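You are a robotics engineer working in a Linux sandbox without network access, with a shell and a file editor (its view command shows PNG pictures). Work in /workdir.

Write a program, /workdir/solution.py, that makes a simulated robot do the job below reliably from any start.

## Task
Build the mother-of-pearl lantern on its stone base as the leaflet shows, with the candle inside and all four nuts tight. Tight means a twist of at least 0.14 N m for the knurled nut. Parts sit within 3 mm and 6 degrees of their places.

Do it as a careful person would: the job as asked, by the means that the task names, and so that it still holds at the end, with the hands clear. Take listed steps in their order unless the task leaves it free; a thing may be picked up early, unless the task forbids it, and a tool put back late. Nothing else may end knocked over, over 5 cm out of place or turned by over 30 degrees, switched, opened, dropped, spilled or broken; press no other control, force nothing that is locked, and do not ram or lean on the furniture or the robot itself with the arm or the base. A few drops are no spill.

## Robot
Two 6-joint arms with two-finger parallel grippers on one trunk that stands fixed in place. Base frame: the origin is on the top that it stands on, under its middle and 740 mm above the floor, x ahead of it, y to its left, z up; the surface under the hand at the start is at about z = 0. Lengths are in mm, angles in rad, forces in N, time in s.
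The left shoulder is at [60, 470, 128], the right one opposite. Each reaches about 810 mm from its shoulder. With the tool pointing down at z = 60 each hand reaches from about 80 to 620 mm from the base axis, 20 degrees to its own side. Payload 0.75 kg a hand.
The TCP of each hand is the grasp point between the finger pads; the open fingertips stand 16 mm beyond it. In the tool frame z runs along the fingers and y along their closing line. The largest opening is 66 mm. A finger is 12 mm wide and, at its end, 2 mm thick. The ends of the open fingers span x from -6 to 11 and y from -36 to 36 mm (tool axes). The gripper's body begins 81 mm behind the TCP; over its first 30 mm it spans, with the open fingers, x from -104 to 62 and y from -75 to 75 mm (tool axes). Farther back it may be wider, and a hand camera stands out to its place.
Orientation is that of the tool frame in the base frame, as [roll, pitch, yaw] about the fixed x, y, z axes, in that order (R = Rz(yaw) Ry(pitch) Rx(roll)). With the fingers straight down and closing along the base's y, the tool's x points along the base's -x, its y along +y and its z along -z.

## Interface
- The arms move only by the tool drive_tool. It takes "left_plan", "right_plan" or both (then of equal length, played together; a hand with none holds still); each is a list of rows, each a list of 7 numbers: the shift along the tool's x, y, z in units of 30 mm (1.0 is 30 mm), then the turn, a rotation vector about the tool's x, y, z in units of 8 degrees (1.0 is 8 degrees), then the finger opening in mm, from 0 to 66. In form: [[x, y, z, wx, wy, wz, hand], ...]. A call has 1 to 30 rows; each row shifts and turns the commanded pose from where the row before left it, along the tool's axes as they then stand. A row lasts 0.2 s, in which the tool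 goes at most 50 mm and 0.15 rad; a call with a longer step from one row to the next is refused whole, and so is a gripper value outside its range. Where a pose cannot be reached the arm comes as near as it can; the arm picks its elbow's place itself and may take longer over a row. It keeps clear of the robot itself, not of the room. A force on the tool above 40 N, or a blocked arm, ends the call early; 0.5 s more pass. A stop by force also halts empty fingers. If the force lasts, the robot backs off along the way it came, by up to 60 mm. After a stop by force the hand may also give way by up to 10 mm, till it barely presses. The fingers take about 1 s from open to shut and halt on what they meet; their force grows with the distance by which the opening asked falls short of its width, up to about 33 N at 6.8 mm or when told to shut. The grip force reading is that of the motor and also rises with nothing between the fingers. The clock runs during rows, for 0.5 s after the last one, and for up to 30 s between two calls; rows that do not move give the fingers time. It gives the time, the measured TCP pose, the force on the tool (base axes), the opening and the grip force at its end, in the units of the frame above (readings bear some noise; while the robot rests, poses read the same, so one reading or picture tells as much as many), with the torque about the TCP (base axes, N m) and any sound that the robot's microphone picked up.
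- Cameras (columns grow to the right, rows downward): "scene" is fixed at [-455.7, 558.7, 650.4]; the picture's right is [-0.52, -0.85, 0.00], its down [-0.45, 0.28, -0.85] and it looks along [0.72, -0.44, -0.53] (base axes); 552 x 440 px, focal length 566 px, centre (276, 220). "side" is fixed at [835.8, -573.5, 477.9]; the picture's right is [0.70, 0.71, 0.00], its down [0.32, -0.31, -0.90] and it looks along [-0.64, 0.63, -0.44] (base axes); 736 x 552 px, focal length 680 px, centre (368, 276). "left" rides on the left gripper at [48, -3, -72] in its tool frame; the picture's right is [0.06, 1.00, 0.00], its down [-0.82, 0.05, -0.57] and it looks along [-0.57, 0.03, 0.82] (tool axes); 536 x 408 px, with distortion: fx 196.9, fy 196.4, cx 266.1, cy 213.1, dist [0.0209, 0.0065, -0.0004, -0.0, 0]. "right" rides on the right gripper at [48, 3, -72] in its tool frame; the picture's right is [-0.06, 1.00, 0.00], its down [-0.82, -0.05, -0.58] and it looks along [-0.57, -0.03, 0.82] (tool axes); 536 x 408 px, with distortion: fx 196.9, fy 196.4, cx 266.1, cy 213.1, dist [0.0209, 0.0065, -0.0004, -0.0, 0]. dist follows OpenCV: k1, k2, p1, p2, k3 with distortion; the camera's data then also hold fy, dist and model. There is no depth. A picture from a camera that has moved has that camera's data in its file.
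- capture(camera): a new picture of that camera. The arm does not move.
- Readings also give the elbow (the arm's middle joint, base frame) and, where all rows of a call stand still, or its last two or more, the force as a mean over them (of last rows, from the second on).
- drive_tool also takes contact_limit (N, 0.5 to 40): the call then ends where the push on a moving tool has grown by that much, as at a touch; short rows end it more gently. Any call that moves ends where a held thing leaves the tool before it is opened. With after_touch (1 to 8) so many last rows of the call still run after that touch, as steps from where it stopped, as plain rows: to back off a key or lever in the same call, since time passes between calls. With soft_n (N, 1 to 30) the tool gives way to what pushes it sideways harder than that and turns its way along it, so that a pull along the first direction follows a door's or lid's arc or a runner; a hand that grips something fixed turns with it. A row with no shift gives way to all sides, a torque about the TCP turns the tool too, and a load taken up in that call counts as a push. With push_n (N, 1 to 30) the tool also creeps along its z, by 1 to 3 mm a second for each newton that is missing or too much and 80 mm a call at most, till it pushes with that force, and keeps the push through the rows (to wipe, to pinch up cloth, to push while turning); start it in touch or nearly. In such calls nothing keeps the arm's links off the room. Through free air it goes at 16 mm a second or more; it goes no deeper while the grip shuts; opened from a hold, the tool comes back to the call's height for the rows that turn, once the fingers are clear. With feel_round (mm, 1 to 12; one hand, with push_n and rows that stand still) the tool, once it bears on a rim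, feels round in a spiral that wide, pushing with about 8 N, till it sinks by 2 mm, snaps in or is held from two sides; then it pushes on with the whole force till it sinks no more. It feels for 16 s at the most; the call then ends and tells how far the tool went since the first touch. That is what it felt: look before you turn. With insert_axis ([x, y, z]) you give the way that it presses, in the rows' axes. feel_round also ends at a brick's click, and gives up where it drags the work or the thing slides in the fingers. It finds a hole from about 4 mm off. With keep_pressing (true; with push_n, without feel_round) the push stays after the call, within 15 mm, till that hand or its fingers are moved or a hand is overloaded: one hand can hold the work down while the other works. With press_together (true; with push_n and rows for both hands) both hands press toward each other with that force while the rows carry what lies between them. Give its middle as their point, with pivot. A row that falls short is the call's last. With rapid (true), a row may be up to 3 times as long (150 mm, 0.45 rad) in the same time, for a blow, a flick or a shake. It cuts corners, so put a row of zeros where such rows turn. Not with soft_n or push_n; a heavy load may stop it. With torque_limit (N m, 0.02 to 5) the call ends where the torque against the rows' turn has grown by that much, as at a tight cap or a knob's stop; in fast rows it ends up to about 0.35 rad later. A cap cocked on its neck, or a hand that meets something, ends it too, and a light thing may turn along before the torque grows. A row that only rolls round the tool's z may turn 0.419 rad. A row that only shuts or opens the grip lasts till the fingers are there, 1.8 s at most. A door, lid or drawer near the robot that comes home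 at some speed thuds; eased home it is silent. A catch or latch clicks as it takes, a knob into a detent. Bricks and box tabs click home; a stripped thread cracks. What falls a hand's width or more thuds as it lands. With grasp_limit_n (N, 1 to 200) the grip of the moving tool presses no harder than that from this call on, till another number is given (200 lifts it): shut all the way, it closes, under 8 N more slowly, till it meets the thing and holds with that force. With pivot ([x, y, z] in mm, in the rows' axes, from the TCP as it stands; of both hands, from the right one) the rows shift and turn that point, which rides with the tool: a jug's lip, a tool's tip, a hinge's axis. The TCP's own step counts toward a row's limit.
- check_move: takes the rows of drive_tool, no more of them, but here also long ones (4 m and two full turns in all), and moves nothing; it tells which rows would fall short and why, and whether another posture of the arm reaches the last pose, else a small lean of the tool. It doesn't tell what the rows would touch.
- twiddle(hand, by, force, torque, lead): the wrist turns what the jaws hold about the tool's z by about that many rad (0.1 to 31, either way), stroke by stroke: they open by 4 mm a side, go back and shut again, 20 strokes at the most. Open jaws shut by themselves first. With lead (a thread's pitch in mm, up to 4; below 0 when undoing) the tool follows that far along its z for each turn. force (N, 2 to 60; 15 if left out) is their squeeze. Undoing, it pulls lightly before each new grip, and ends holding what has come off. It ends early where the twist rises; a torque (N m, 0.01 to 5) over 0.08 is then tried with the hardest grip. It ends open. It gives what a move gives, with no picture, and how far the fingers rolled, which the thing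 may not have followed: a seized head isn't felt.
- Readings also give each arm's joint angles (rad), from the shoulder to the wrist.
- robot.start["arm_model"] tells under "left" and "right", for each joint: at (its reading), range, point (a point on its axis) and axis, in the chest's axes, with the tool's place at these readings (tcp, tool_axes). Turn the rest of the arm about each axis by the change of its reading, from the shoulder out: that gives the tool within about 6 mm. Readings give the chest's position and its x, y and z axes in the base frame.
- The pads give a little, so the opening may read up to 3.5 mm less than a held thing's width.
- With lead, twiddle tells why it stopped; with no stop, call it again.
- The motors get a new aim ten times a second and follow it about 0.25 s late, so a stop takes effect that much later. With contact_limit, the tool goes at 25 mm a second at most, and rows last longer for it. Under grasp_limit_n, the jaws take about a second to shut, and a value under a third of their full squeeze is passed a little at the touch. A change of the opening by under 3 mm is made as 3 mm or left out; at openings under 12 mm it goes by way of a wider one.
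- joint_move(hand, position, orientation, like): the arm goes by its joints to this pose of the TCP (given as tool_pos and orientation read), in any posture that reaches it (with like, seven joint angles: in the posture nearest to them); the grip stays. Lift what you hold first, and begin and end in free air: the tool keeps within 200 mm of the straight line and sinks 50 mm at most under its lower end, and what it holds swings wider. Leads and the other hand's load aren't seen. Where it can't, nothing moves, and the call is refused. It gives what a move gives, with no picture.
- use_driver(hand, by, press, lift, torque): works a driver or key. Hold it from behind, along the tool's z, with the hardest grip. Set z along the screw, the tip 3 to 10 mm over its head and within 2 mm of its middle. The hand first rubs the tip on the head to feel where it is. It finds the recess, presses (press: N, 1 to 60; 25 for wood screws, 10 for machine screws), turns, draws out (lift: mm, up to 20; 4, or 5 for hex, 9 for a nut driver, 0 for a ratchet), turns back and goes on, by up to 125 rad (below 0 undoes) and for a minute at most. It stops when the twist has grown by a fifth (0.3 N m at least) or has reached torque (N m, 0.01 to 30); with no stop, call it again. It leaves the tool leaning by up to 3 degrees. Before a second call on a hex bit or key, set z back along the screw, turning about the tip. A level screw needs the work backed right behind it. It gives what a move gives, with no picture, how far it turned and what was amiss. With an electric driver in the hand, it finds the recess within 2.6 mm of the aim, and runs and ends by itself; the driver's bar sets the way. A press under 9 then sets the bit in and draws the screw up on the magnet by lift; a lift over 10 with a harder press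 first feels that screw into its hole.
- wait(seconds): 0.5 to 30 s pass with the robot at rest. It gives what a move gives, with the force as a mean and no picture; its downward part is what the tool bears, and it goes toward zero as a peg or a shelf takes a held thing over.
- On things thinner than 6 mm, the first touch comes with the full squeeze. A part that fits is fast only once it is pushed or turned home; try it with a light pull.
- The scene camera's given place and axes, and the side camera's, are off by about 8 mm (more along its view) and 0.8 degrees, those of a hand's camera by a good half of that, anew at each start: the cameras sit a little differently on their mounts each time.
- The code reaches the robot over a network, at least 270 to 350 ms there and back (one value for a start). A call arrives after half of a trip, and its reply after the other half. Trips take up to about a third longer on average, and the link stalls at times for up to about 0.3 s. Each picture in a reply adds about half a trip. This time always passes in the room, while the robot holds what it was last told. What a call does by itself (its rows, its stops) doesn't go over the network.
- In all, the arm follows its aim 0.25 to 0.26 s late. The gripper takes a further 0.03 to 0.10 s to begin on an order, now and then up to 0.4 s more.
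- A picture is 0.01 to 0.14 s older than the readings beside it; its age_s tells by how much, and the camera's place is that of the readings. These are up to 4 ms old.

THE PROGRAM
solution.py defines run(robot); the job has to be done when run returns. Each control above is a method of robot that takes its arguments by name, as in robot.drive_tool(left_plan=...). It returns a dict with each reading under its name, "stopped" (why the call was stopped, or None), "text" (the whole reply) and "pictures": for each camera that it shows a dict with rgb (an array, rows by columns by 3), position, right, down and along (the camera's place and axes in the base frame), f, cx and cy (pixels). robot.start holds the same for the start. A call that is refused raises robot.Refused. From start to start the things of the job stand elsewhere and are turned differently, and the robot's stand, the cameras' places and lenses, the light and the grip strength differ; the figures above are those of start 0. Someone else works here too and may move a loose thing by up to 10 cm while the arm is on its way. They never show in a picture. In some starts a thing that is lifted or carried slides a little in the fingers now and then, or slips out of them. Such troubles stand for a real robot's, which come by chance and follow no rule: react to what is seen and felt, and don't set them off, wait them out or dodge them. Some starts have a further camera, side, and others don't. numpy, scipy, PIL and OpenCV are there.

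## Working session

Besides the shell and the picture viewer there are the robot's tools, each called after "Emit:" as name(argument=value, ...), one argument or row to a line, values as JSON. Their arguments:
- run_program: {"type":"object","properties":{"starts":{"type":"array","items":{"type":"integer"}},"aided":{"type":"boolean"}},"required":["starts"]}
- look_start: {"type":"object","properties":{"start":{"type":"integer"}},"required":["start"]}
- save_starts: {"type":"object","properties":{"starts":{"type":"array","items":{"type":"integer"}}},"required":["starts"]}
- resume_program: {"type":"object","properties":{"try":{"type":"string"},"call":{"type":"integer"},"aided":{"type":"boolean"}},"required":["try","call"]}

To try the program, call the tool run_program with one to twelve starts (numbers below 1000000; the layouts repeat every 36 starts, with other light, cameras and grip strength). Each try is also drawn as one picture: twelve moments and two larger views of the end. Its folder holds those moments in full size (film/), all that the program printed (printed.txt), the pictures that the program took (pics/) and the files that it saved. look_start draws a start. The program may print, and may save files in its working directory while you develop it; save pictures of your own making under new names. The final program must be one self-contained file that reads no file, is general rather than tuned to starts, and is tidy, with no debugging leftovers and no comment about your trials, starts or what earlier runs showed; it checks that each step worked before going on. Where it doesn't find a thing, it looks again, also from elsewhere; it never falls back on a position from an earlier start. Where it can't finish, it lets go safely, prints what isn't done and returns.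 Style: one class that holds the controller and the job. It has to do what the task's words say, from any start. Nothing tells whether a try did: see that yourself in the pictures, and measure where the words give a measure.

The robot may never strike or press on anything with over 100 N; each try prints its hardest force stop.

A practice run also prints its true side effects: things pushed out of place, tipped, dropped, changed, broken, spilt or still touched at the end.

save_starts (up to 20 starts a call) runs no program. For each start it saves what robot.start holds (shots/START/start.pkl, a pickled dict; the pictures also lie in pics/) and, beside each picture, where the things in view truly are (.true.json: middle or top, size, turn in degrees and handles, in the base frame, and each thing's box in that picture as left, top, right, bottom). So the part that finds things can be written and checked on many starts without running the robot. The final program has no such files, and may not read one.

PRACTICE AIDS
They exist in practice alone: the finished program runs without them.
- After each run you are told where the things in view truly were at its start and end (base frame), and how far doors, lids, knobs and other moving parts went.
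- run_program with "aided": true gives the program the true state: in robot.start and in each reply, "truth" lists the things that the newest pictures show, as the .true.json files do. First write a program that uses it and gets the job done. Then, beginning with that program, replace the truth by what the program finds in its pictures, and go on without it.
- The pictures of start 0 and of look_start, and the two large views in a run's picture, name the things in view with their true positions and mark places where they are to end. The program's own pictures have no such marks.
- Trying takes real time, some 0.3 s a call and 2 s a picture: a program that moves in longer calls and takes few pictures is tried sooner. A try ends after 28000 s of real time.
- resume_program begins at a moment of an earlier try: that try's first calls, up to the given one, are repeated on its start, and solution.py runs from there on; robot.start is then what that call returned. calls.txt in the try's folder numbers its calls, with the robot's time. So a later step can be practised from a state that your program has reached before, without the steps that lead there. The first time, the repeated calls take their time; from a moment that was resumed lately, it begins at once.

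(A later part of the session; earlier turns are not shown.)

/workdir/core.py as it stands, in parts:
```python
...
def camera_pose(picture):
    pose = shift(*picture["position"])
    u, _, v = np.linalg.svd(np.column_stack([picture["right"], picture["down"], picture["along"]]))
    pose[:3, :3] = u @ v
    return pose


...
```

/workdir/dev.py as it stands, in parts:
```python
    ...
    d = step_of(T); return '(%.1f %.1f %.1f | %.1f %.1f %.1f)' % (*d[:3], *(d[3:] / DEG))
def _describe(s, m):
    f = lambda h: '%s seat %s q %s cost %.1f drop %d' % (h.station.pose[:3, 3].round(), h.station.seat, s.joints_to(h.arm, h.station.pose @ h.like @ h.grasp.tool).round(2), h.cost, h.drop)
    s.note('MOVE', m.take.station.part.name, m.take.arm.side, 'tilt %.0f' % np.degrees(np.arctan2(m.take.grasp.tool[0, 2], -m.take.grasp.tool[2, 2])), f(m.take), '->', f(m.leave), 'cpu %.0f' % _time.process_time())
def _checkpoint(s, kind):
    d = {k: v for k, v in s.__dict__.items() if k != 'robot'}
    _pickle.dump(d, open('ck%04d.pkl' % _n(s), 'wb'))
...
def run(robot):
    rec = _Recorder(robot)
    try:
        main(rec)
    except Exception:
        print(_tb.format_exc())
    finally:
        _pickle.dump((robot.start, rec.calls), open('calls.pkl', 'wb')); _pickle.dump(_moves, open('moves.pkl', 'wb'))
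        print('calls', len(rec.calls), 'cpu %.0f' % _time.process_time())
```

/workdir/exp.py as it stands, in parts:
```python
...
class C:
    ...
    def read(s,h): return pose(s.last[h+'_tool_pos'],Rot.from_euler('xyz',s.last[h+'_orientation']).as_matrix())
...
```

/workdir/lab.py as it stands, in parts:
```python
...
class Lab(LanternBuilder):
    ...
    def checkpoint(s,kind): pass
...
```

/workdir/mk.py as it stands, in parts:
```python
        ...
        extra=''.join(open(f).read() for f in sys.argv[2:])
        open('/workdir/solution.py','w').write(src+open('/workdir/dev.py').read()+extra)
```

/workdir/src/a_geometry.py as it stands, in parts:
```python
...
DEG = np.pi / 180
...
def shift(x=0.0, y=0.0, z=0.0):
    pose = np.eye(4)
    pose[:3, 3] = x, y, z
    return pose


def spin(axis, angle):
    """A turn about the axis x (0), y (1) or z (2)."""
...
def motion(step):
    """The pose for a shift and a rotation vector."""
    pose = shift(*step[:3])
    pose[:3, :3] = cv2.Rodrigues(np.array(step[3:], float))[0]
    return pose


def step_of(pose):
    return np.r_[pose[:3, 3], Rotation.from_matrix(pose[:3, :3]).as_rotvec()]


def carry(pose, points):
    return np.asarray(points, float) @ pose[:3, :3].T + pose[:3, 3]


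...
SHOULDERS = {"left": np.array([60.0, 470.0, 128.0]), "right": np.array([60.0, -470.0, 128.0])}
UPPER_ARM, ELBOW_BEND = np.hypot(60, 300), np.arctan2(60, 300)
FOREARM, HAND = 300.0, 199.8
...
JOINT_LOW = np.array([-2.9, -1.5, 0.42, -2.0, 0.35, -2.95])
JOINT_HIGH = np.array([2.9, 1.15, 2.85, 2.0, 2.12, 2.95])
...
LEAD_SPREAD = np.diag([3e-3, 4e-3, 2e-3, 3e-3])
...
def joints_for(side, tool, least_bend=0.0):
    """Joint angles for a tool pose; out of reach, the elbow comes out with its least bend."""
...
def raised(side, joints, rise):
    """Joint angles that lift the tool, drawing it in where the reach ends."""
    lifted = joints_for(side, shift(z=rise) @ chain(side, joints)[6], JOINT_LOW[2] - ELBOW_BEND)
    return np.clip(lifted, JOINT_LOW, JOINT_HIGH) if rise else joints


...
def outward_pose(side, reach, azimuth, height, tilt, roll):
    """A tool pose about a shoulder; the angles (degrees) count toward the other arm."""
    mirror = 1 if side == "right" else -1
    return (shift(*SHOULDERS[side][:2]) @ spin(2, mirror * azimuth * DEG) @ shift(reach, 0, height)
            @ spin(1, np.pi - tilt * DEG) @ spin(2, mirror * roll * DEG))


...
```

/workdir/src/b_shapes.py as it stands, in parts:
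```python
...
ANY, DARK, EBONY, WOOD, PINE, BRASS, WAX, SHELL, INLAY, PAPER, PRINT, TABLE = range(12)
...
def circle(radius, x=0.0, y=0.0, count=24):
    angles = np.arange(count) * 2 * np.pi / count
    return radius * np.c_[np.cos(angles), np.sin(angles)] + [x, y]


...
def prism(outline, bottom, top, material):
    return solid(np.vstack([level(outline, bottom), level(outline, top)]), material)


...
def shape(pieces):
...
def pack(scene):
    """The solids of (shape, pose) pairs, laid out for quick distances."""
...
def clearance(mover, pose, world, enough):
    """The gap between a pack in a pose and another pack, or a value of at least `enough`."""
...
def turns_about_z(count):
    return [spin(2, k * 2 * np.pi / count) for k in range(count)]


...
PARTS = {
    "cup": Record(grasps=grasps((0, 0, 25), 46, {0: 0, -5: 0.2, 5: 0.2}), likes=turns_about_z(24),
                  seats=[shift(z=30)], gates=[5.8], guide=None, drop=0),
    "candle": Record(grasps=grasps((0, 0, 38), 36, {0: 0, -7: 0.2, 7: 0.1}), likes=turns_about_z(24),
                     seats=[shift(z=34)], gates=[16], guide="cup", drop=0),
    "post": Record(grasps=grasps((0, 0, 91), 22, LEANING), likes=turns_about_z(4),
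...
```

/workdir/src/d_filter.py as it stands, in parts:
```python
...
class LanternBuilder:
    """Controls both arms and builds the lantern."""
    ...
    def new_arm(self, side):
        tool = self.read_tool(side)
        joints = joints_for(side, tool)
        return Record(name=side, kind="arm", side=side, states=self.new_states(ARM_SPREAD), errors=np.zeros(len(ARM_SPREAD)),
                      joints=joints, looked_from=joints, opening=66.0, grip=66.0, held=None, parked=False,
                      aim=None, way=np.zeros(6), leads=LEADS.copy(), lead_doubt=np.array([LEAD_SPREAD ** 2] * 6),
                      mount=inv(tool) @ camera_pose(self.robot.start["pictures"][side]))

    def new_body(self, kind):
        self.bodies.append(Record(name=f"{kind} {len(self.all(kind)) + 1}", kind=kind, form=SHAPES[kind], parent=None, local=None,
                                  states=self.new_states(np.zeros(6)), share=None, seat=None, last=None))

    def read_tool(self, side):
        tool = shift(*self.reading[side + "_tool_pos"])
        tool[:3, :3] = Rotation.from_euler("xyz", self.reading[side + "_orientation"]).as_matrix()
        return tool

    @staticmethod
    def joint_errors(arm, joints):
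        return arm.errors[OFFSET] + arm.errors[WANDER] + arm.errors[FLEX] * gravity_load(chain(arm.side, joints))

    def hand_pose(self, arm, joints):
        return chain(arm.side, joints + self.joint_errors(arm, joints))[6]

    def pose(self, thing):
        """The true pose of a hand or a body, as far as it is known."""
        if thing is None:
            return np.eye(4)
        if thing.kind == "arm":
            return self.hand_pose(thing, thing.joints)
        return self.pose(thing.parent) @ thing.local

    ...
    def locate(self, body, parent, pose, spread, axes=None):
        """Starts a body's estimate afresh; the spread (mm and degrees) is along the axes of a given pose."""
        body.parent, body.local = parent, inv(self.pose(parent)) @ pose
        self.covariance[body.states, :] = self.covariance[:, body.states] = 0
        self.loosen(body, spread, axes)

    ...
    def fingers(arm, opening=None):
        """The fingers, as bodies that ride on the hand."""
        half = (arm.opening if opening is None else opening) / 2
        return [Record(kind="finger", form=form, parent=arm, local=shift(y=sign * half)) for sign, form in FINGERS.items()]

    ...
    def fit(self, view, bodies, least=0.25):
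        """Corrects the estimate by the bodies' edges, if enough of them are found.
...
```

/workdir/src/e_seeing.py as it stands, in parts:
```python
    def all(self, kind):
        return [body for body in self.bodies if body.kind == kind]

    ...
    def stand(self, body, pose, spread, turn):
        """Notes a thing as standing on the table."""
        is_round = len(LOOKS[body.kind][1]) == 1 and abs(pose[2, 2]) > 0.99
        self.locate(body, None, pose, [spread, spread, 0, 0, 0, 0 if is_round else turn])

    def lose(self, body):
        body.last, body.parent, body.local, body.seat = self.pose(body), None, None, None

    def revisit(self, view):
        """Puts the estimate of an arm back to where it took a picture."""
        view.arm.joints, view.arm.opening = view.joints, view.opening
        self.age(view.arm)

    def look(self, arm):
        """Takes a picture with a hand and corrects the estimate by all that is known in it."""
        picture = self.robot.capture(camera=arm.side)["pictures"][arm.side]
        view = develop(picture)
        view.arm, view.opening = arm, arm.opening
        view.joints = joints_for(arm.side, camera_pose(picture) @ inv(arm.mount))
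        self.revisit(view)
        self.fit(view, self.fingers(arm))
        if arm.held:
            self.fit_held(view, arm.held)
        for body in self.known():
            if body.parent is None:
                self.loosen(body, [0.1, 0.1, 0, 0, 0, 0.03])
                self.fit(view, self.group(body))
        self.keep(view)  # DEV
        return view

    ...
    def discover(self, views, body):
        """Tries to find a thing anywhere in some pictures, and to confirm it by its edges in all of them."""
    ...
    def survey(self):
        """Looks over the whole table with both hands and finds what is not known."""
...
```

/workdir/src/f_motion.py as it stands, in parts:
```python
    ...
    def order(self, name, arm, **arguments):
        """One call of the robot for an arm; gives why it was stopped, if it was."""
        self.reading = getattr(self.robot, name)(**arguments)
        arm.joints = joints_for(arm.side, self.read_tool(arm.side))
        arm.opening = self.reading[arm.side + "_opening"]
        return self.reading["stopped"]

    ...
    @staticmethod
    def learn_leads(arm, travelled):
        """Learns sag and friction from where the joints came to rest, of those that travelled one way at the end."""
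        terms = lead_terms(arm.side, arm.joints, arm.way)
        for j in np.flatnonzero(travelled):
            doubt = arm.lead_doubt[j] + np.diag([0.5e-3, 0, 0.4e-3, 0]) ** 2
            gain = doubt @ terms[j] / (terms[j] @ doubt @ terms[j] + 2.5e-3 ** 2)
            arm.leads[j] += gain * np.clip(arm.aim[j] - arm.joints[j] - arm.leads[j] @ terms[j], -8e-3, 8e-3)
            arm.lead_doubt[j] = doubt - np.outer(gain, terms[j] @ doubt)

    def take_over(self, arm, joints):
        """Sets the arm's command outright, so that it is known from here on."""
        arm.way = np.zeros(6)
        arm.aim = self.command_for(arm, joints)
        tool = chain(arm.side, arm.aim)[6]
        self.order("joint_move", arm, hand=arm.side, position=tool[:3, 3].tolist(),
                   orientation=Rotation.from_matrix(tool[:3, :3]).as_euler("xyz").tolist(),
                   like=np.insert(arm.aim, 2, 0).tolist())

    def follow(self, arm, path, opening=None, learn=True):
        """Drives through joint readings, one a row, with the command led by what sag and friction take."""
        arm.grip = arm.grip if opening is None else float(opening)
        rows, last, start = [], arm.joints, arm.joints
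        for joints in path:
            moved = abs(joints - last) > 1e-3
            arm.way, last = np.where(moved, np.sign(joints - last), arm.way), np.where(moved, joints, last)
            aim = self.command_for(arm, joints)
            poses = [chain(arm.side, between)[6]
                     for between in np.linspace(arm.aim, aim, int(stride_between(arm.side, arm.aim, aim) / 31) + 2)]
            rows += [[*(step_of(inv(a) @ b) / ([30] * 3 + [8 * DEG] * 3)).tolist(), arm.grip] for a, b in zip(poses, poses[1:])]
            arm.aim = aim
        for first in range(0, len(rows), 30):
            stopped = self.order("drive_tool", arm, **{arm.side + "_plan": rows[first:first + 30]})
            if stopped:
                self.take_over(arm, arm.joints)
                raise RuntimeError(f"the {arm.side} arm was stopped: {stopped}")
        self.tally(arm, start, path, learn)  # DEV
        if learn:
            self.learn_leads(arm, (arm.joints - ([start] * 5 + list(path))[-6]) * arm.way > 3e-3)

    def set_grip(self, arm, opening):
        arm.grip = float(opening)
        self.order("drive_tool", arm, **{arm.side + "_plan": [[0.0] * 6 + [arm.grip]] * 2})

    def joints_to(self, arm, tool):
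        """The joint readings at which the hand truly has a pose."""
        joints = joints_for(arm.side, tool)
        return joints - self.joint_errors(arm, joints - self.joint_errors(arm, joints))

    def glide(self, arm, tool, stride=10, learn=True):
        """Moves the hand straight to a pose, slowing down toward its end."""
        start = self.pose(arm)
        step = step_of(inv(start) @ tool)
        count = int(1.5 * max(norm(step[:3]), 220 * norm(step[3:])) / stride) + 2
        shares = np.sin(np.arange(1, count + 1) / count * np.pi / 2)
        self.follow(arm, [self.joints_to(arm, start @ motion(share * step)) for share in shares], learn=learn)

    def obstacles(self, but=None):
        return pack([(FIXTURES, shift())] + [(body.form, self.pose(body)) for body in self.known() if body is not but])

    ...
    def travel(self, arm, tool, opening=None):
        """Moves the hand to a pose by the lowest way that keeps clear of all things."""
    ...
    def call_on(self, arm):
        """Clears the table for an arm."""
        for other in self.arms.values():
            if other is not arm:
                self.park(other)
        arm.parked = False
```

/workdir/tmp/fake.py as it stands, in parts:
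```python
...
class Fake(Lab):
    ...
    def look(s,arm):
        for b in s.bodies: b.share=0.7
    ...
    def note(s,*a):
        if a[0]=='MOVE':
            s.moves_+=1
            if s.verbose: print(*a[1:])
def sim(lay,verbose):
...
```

```bash
cd /workdir; python - <<'EOF'
s=open('src/a_geometry.py').read()
s=s.replace('''UPPER_ARM, ELBOW_BEND''','''JOINT_SIGNS = {"left": np.array([-1, 1, 1, -1, 1, -1]), "right": np.ones(6)}
CAMERA_MOUNTS = {"left": motion([47.9, -3.0, -71.1, -0.4908, -0.4618, 1.4584]),
                 "right": motion([47.9, 2.8, -72.1, -0.4692, -0.4986, 1.5752])}
UPPER_ARM, ELBOW_BEND''',1)
open('src/a_geometry.py','w').write(s)
s=open('src/d_filter.py').read()
s=s.replace('''        tool = self.read_tool(side)
        joints = joints_for(side, tool)
''','''        joints = self.read_joints(side)
''')
s=s.replace("lead_doubt=np.array([LEAD_SPREAD ** 2] * 6),\n                      mount=inv(tool) @ camera_pose(self.robot.start[\"pictures\"][side]))","lead_doubt=np.array([LEAD_SPREAD ** 2] * 6),\n                      travelled=[], mount=CAMERA_MOUNTS[side])")
a=s.index("    def read_tool("); b=s.index("    @staticmethod\n    def joint_errors")
s=s[:a]+'''    def read_joints(self, side):
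        return np.delete(self.reading[side + "_joint angles"], 2) * JOINT_SIGNS[side]

'''+s[b:]
s=s.replace("share=None, seat=None, last=None))","share=None, seat=None, last=None, width=0, regrip=False))")
open('src/d_filter.py','w').write(s)

s=open('src/f_motion.py').read()
s=s.replace("joints_for(arm.side, self.read_tool(arm.side))","self.read_joints(arm.side)")
s=s.replace("        arm.joints = self.read_joints(arm.side)\n","        arm.joints, arm.travelled = self.read_joints(arm.side), []\n")
s=s.replace("like=np.insert(arm.aim, 2, 0).tolist())","like=np.insert(arm.aim * JOINT_SIGNS[arm.side], 2, 0).tolist())")
s=s.replace("def learn_leads(arm, travelled):","def learn_leads(arm):").replace("for j in np.flatnonzero(travelled):","for j in arm.travelled:")
s=s.replace("self.learn_leads(arm, (arm.joints - ([start] * 5 + list(path))[-6]) * arm.way > 3e-3)","arm.travelled = np.flatnonzero((arm.joints - ([start] * 5 + list(path))[-6]) * arm.way > 3e-3)")
s=s.replace('''    def obstacles(''','''    def wiggle(self, arm, tool, radius, twist):
        """Presses toward a pose while circling about it, wider and then narrower."""
        angles = np.arange(1, 29) * 2 * np.pi / 7
        sizes = np.sin(np.pi * (angles / angles[-1]) ** 1.4)
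        around = [shift(*tool[:3, 3]) @ shift(size * radius * np.cos(angle), size * radius * np.sin(angle))
                  @ spin(2, size * twist * np.sin(0.7 * angle)) @ shift(*-tool[:3, 3]) for size, angle in zip(sizes, angles)]
        self.follow(arm, [self.joints_to(arm, change @ tool) for change in around], learn=False)

    def obstacles(''')
open('src/f_motion.py','w').write(s)

s=open('src/e_seeing.py').read()
s=s.replace('''        self.revisit(view)
        self.fit(view, self.fingers(arm))
''','''        self.revisit(view)
        self.learn_leads(arm)
        arm.travelled = []
        self.fit(view, self.fingers(arm))
''')
s+='''
    def find_again(self, body, views=()):
        """Looks for a lost thing around its last place, and then everywhere."""
        if self.discover(views, body):
            return
        if body.last is not None:
            arm = min(self.arms.values(), key=lambda arm: norm(body.last[:2, 3] - SHOULDERS[arm.side][:2]))
            x, y = (body.last[:2, 3] - SHOULDERS[arm.side][:2]) * [1, JOINT_SIGNS[arm.side][0]]
            reach, azimuth, views = np.hypot(x, y), np.arctan2(y, x) / DEG, []
            self.call_on(arm)
            for nearer, roll in ((0, 0), (60, 60), (60, -60)):
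                place = np.clip(reach - nearer, 200, 480), azimuth, 250, np.clip((reach - 480) / 6, -5, 25), roll
                self.travel(arm, outward_pose(arm.side, *place), 66)
                views.append(self.look(arm))
                if self.discover(views, body):
                    return
        self.survey()
        if body.local is None:
            raise RuntimeError(f"the {body.kind} is not to be seen")
'''
open('src/e_seeing.py','w').write(s)
EOF
cat > src/g_planning.py <<'EOF'

    # ---- planning

    def station(self, part, pose, world, rise=40, seat=None):
        """A pose of a part where a hand may take it or leave it, coming from `rise` above."""
        return Record(part=part, pose=pose, world=world, rise=rise, seat=seat, holds={})

    def seat_pose(self, kind, seat):
        """Where a part is to end, in line with the parts that guide it."""
        local, rules = PARTS[kind].seats[seat], PARTS[kind]
        slips = [guide.local[:2, 3] - PARTS[guide.kind].seats[guide.seat][:2, 3] for guide in self.all(rules.guide)
                 if guide.seat is not None and norm(guide.local[:2, 3] - local[:2, 3]) < 50]
        return self.pose(self.base) @ shift(*np.mean(slips or [(0, 0)], 0)) @ local

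    def best_hold(self, arm, grasp, station):
        """The cheapest way for a grasp to serve a station, among the part's equal turns, or None."""
        rules, options, seated = PARTS[station.part.kind], [], station.seat is not None
        steepest = -0.99 if seated and station.part.kind == "nut" else -0.45
        for like in rules.likes:
            tool = station.pose @ like @ grasp.tool
            if tool[2, 2] < steepest:
                joints = np.array([self.joints_to(arm, shift(z=z) @ tool) for z in (0, station.rise)])
                spare = np.minimum(joints - JOINT_LOW, JOINT_HIGH - joints).min(0)
                if spare.min() > 0:
                    strain = np.maximum(1 - spare / [0.2, 0.2, 0.3, 0.3, 0.2, 0.3], 0) ** 2 @ [1, 1, 2, 1, 1, 1]
                    options.append((strain + 0.3 * joints[0, 3] ** 2 + 0.12 * joints[0, 5] ** 2, like, tool))
        best, hand = None, options and self.hand(arm, grasp.width + 10 if seated else grasp.opening)
        for cost, like, tool in sorted(options, key=lambda option: option[0]):
            if best and cost >= best.cost:
                break
            for drop in range(0, 1 + rules.drop * seated, 2):
                room = 8 if carry(tool, hand.corners)[:, 2].min() > 0.5 else 0
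                for z in np.arange(drop, station.rise + 12, 12):
                    room = clearance(hand, shift(z=z) @ tool, station.world, room) if room > 1 else room
                total = cost + (8 - room) ** 2 / 16 + drop / 4
                if room > 1 and (not best or total < best.cost):
                    best = Record(arm=arm, grasp=grasp, station=station, like=like, drop=drop, cost=total)
        return best

    def hold_at(self, station, arm, grasp):
        if (arm.side, id(grasp)) not in station.holds:
            station.holds[arm.side, id(grasp)] = self.best_hold(arm, grasp, station)
        return station.holds[arm.side, id(grasp)]

    def holds_at(self, station):
        holds = (self.hold_at(station, arm, grasp) for arm in self.arms.values() for grasp in PARTS[station.part.kind].grasps)
        return [hold for hold in holds if hold]

    def cheapest_move(self, takes, stations):
        """Of some holds that take a part, the cheapest that can also leave it at one of some stations."""
        pairs = ((take, self.hold_at(station, take.arm, take.grasp)) for take in takes for station in stations)
        moves = [Record(take=take, leave=leave, cost=6 + take.grasp.cost + take.cost + leave.cost) for take, leave in pairs if leave]
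        return min(moves, key=lambda move: move.cost, default=None)

    def free_spots(self, part, world):
        """Places on the bare table that both hands reach, the handiest first."""
        probe = pack([(shape(prism(circle(4, count=4), 1, 60, ANY)), shift())])
        size = norm(part.form.corners[:, :2], axis=1).max()
        spots = np.mgrid[60:470:20, -260:261:20].reshape(2, -1).T
        far = np.max([norm(spots - shoulder[:2], axis=1) for shoulder in SHOULDERS.values()], 0)
        spots, far = spots[far < 650], far[far < 650]
        rooms = np.array([clearance(probe, shift(*spot), world, size + 60) for spot in spots]) - size
        merits = np.where(rooms > 8, rooms - np.maximum(far - 520, 0) / 2, -np.inf)
        while np.isfinite(merits.max()):
            spot = spots[merits.argmax()]
            merits[norm(spots - spot, axis=1) < 35] = -np.inf
            yield spot

    def plan(self, part, takes):
        """The first move of the cheapest way from some holds to a free seat, by way of the table if need be."""
        rules, world, taken = PARTS[part.kind], self.obstacles(part), [other.seat for other in self.all(part.kind)]
        seats = [self.station(part, self.seat_pose(part.kind, seat), world, rules.gates[0] + 12, seat)
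                 for seat in range(len(rules.seats)) if seat not in taken]
        best = None if part.regrip else self.cheapest_move(takes, seats)
        for count, spot in enumerate(() if best and best.cost < 13 else self.free_spots(part, world)):
            if count > (4 if best else 25):
                break
            for turn in turns_about_z(12)[:max(12 // len(rules.likes), 1)]:
                stop = self.station(part, shift(*spot) @ turn, world)
                first = self.cheapest_move(takes, [stop])
                onward = first and self.cheapest_move(self.holds_at(stop), seats)
                if onward and (not best or first.cost + onward.cost < best.cost):
                    best = Record(take=first.take, leave=first.leave, cost=first.cost + onward.cost)
        if not best:
            raise RuntimeError(f"no hand can bring a {part.kind} to its place")
        return best
EOF
cat > src/h_handling.py <<'EOF'

    # ---- handling

    def confirm(self, view, part):
        """Checks in a picture that a part is where it was, and else finds it again."""
        if (part.share or 0) < 0.3:
            rack = part.parent
            moved = rack if rack and (rack.share or 0) < 0.3 else part
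            self.lose(moved)
            self.find_again(moved, [view])
            raise RuntimeError(f"the {moved.kind} was not where it had been")

    def take(self, hold):
        """Grips a part and lifts it clear."""
        arm, part, grasp = hold.arm, hold.station.part, hold.grasp

        def tool(rise=0.0):
            return shift(z=rise) @ self.pose(part) @ hold.like @ grasp.tool

        self.call_on(arm)
        self.travel(arm, tool(hold.station.rise), grasp.opening)
        self.confirm(self.look(arm), part)
        for _ in range(3):
            self.glide(arm, tool())
            self.look(arm)
            miss = step_of(inv(tool()) @ self.pose(arm))
            self.note("take miss", miss[:3].round(1), (miss[3:] / DEG).round(1), "share %.2f" % (part.share or 0))  # DEV
            if (abs(miss[:3]) < [1.8, 1.3, 1.8]).all():
                break
        self.set_grip(arm, 0)
        self.note("gripped %.1f of %.1f" % (arm.opening, grasp.width), self.reading[arm.side + "_finger_force"])  # DEV
        arm.held, part.width, part.regrip = part, arm.opening, False
        held = self.pose(arm) @ motion(-miss * [1, 0, 1, 0, 1, 0]) @ inv(grasp.tool)
        self.locate(part, arm, held, [1, 0.4, 1, 0.7, 1.5, 0.7], self.pose(arm))
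        self.glide(arm, shift(z=hold.station.rise) @ self.pose(arm), 6)
        self.look(arm)
        self.note("held", self.show(part.local @ grasp.tool), "share %.2f" % (part.share or 0))  # DEV

    def held_as_is(self, arm):
        """The hold that a hand has on its part."""
        part = arm.held
        return Record(arm=arm, cost=0, grasp=Record(tool=inv(part.local), width=part.width, opening=part.width + 14, cost=0))

    def leave(self, hold):
        """Lowers the held part to its place and lets go of it."""
        arm, station = hold.arm, hold.station
        part, seated = arm.held, station.seat is not None
        gate = PARTS[part.kind].gates[0] if seated else 0
        foot = part.form.corners[part.form.corners[:, 2] < 0.1]

        def goal():
            return (self.seat_pose(part.kind, station.seat) if seated else station.pose) @ hold.like

        def tool(height):
            return shift(z=height) @ goal() @ inv(grip)

        def miss():
            return inv(goal()) @ self.pose(part)

        def sink(height, wiggle=0.0, **options):
            """Gives how high the part's foot then is."""
            if wiggle:
                self.wiggle(arm, tool(height), wiggle, 1.5 * DEG)
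            else:
                self.glide(arm, tool(height), **options)
            self.look(arm)
            self.note("  wiggle" if wiggle else "  to", "%.1f:" % height, self.show(miss()), "share %.2f" % (part.share or 0))  # DEV
            return carry(miss(), foot)[:, 2].max()

        grip = part.local
        self.travel(arm, tool(station.rise))
        self.look(arm)
        for attempt in range(3):
            if norm(step_of(inv(hold.grasp.tool) @ inv(part.local)) * [1, 1, 1, 60, 60, 60]) > 4:
                self.glide(arm, tool(station.rise))
                raise RuntimeError(f"the {part.kind} has slid in the fingers")
            for _ in range(3):
                grip = part.local
                sink(gate + 4)
                if norm(miss()[:2, 3]) < 1.0 or not seated:
                    break
            deep = max(gate - 6, -2)
            if not seated or sink(deep, stride=3, learn=False) < gate - 3 or sink(deep, wiggle=2.5 + attempt) < gate - 3:
                break
            sink(gate + 6)
        else:
            part.regrip = True
            raise RuntimeError(f"the {part.kind} does not go in")
        if hold.drop:
            sink(hold.drop, learn=False)
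        elif deep > -2 and sink(-2, learn=False) > 1.5 and seated:
            sink(-3, wiggle=1.5)
        self.set_grip(arm, part.width + 10)
        arm.held, part.seat = None, station.seat
        if seated:
            self.locate(part, self.base, goal(), [0.7, 0.7, 1.5, 0.5, 0.5, 1])
        else:
            self.stand(part, goal(), 1.5, 1.5)
        self.glide(arm, shift(z=station.rise) @ self.pose(arm))
        self.look(arm)
        self.note("left", self.show(miss()), "share %.2f" % (part.share or 0))  # DEV

    # ---- the job

    def start(self):
        for arm in self.arms.values():
            self.take_over(arm, raised(arm.side, arm.joints, max(280 - self.pose(arm)[2, 3], 5)))
        self.survey()

    def advance(self, loose):
        """Takes the next step with some loose parts of one kind."""
        for arm in self.arms.values():
            if arm.held:
                move = self.plan(arm.held, [self.held_as_is(arm)])
                self.describe(move.leave)  # DEV
                return self.leave(move.leave)
        known = [part for part in loose if part in self.known()]
        if not known:
            return self.find_again(loose[0].parent or loose[0])
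        takes = [hold for part in known for hold in self.holds_at(self.station(part, self.pose(part), self.obstacles(part)))]
        move = self.plan(known[0], takes)
        self.describe(move.take)  # DEV
        return self.take(move.take)

    def build(self):
        troubles = 0
        for kind in PARTS:
            while loose := [part for part in self.all(kind) if part.seat is None]:
                self.checkpoint(kind)  # DEV
                try:
                    self.advance(loose)
                except RuntimeError as trouble:
                    self.note("TROUBLE", trouble)  # DEV
                    troubles += 1
                    if troubles > 3 or "stopped" in str(trouble):
                        raise


def run(robot):
    builder = LanternBuilder(robot)
    builder.start()
    builder.build()
EOF
python - <<'EOF'
s=open('/workdir/dev.py').read()
a=s.index("def _describe"); b=s.index("def _checkpoint")
s=s[:a]+'''def _describe(s, h):
    s.note('LEAVE' if h.arm.held else 'TAKE', (h.arm.held or h.station.part).name, h.arm.side, 'tilt %.0f' % np.degrees(np.arctan2(h.grasp.tool[0, 2], -h.grasp.tool[2, 2])),
           '%s seat %s q %s cost %.1f drop %d' % (h.station.pose[:3, 3].round(), h.station.seat, s.joints_to(h.arm, h.station.pose @ h.like @ h.grasp.tool).round(2), h.cost, h.drop))
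'''+s[b:]
s=s.replace("        print(_tb.format_exc())","        print(_tb.format_exc()[-400:])")
s=s.replace("print('calls', len(rec.calls), 'cpu %.0f' % _time.process_time())","print('calls', len(rec.calls), 'cpu %.0f' % _time.process_time(), ' ' * 1500)")
open('/workdir/dev.py','w').write(s)
s=open('/workdir/src/h_handling.py').read()
s=s.replace('''            if not seated or sink(deep, stride=3, learn=False) < gate - 3 or''','''            if sink(deep, stride=3, learn=False) < gate - 3 or not seated or''')
open('/workdir/src/h_handling.py','w').write(s)
s=open('/workdir/tmp/fake.py').read()
s=s.replace("if a[0]=='MOVE':","if a[0] in('TAKE','LEAVE','TROUBLE'):").replace("print(*a[1:])","print(*a)")
open('/workdir/tmp/fake.py','w').write(s)
EOF
python mk.py dev; python tmp/fake.py 7 | tail -5
```

```text
TAKE cowl 1 left tilt 0 [516. 214.   0.] seat None q [-0.51  0.67  1.16 -0.    1.31  0.01] cost 0.0 drop 0
LEAVE cowl 1 left tilt 0 [180. -80.   0.] seat None q [-1.36  0.85  0.82  0.    1.46 -0.05] cost 0.0 drop 0
TAKE cowl 1 right tilt 0 [180. -80.   0.] seat None q [ 1.27  0.31  1.78  0.    1.06 -0.04] cost 0.0 drop 0
LEAVE cowl 1 right tilt 0 [ 331. -101.  138.] seat 0 q [ 0.94  0.35  1.23  0.    1.56 -0.11] cost 0.0 drop 0
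009_start7 [ 331. -101.] ok moves 52 rows 2548 34s
```

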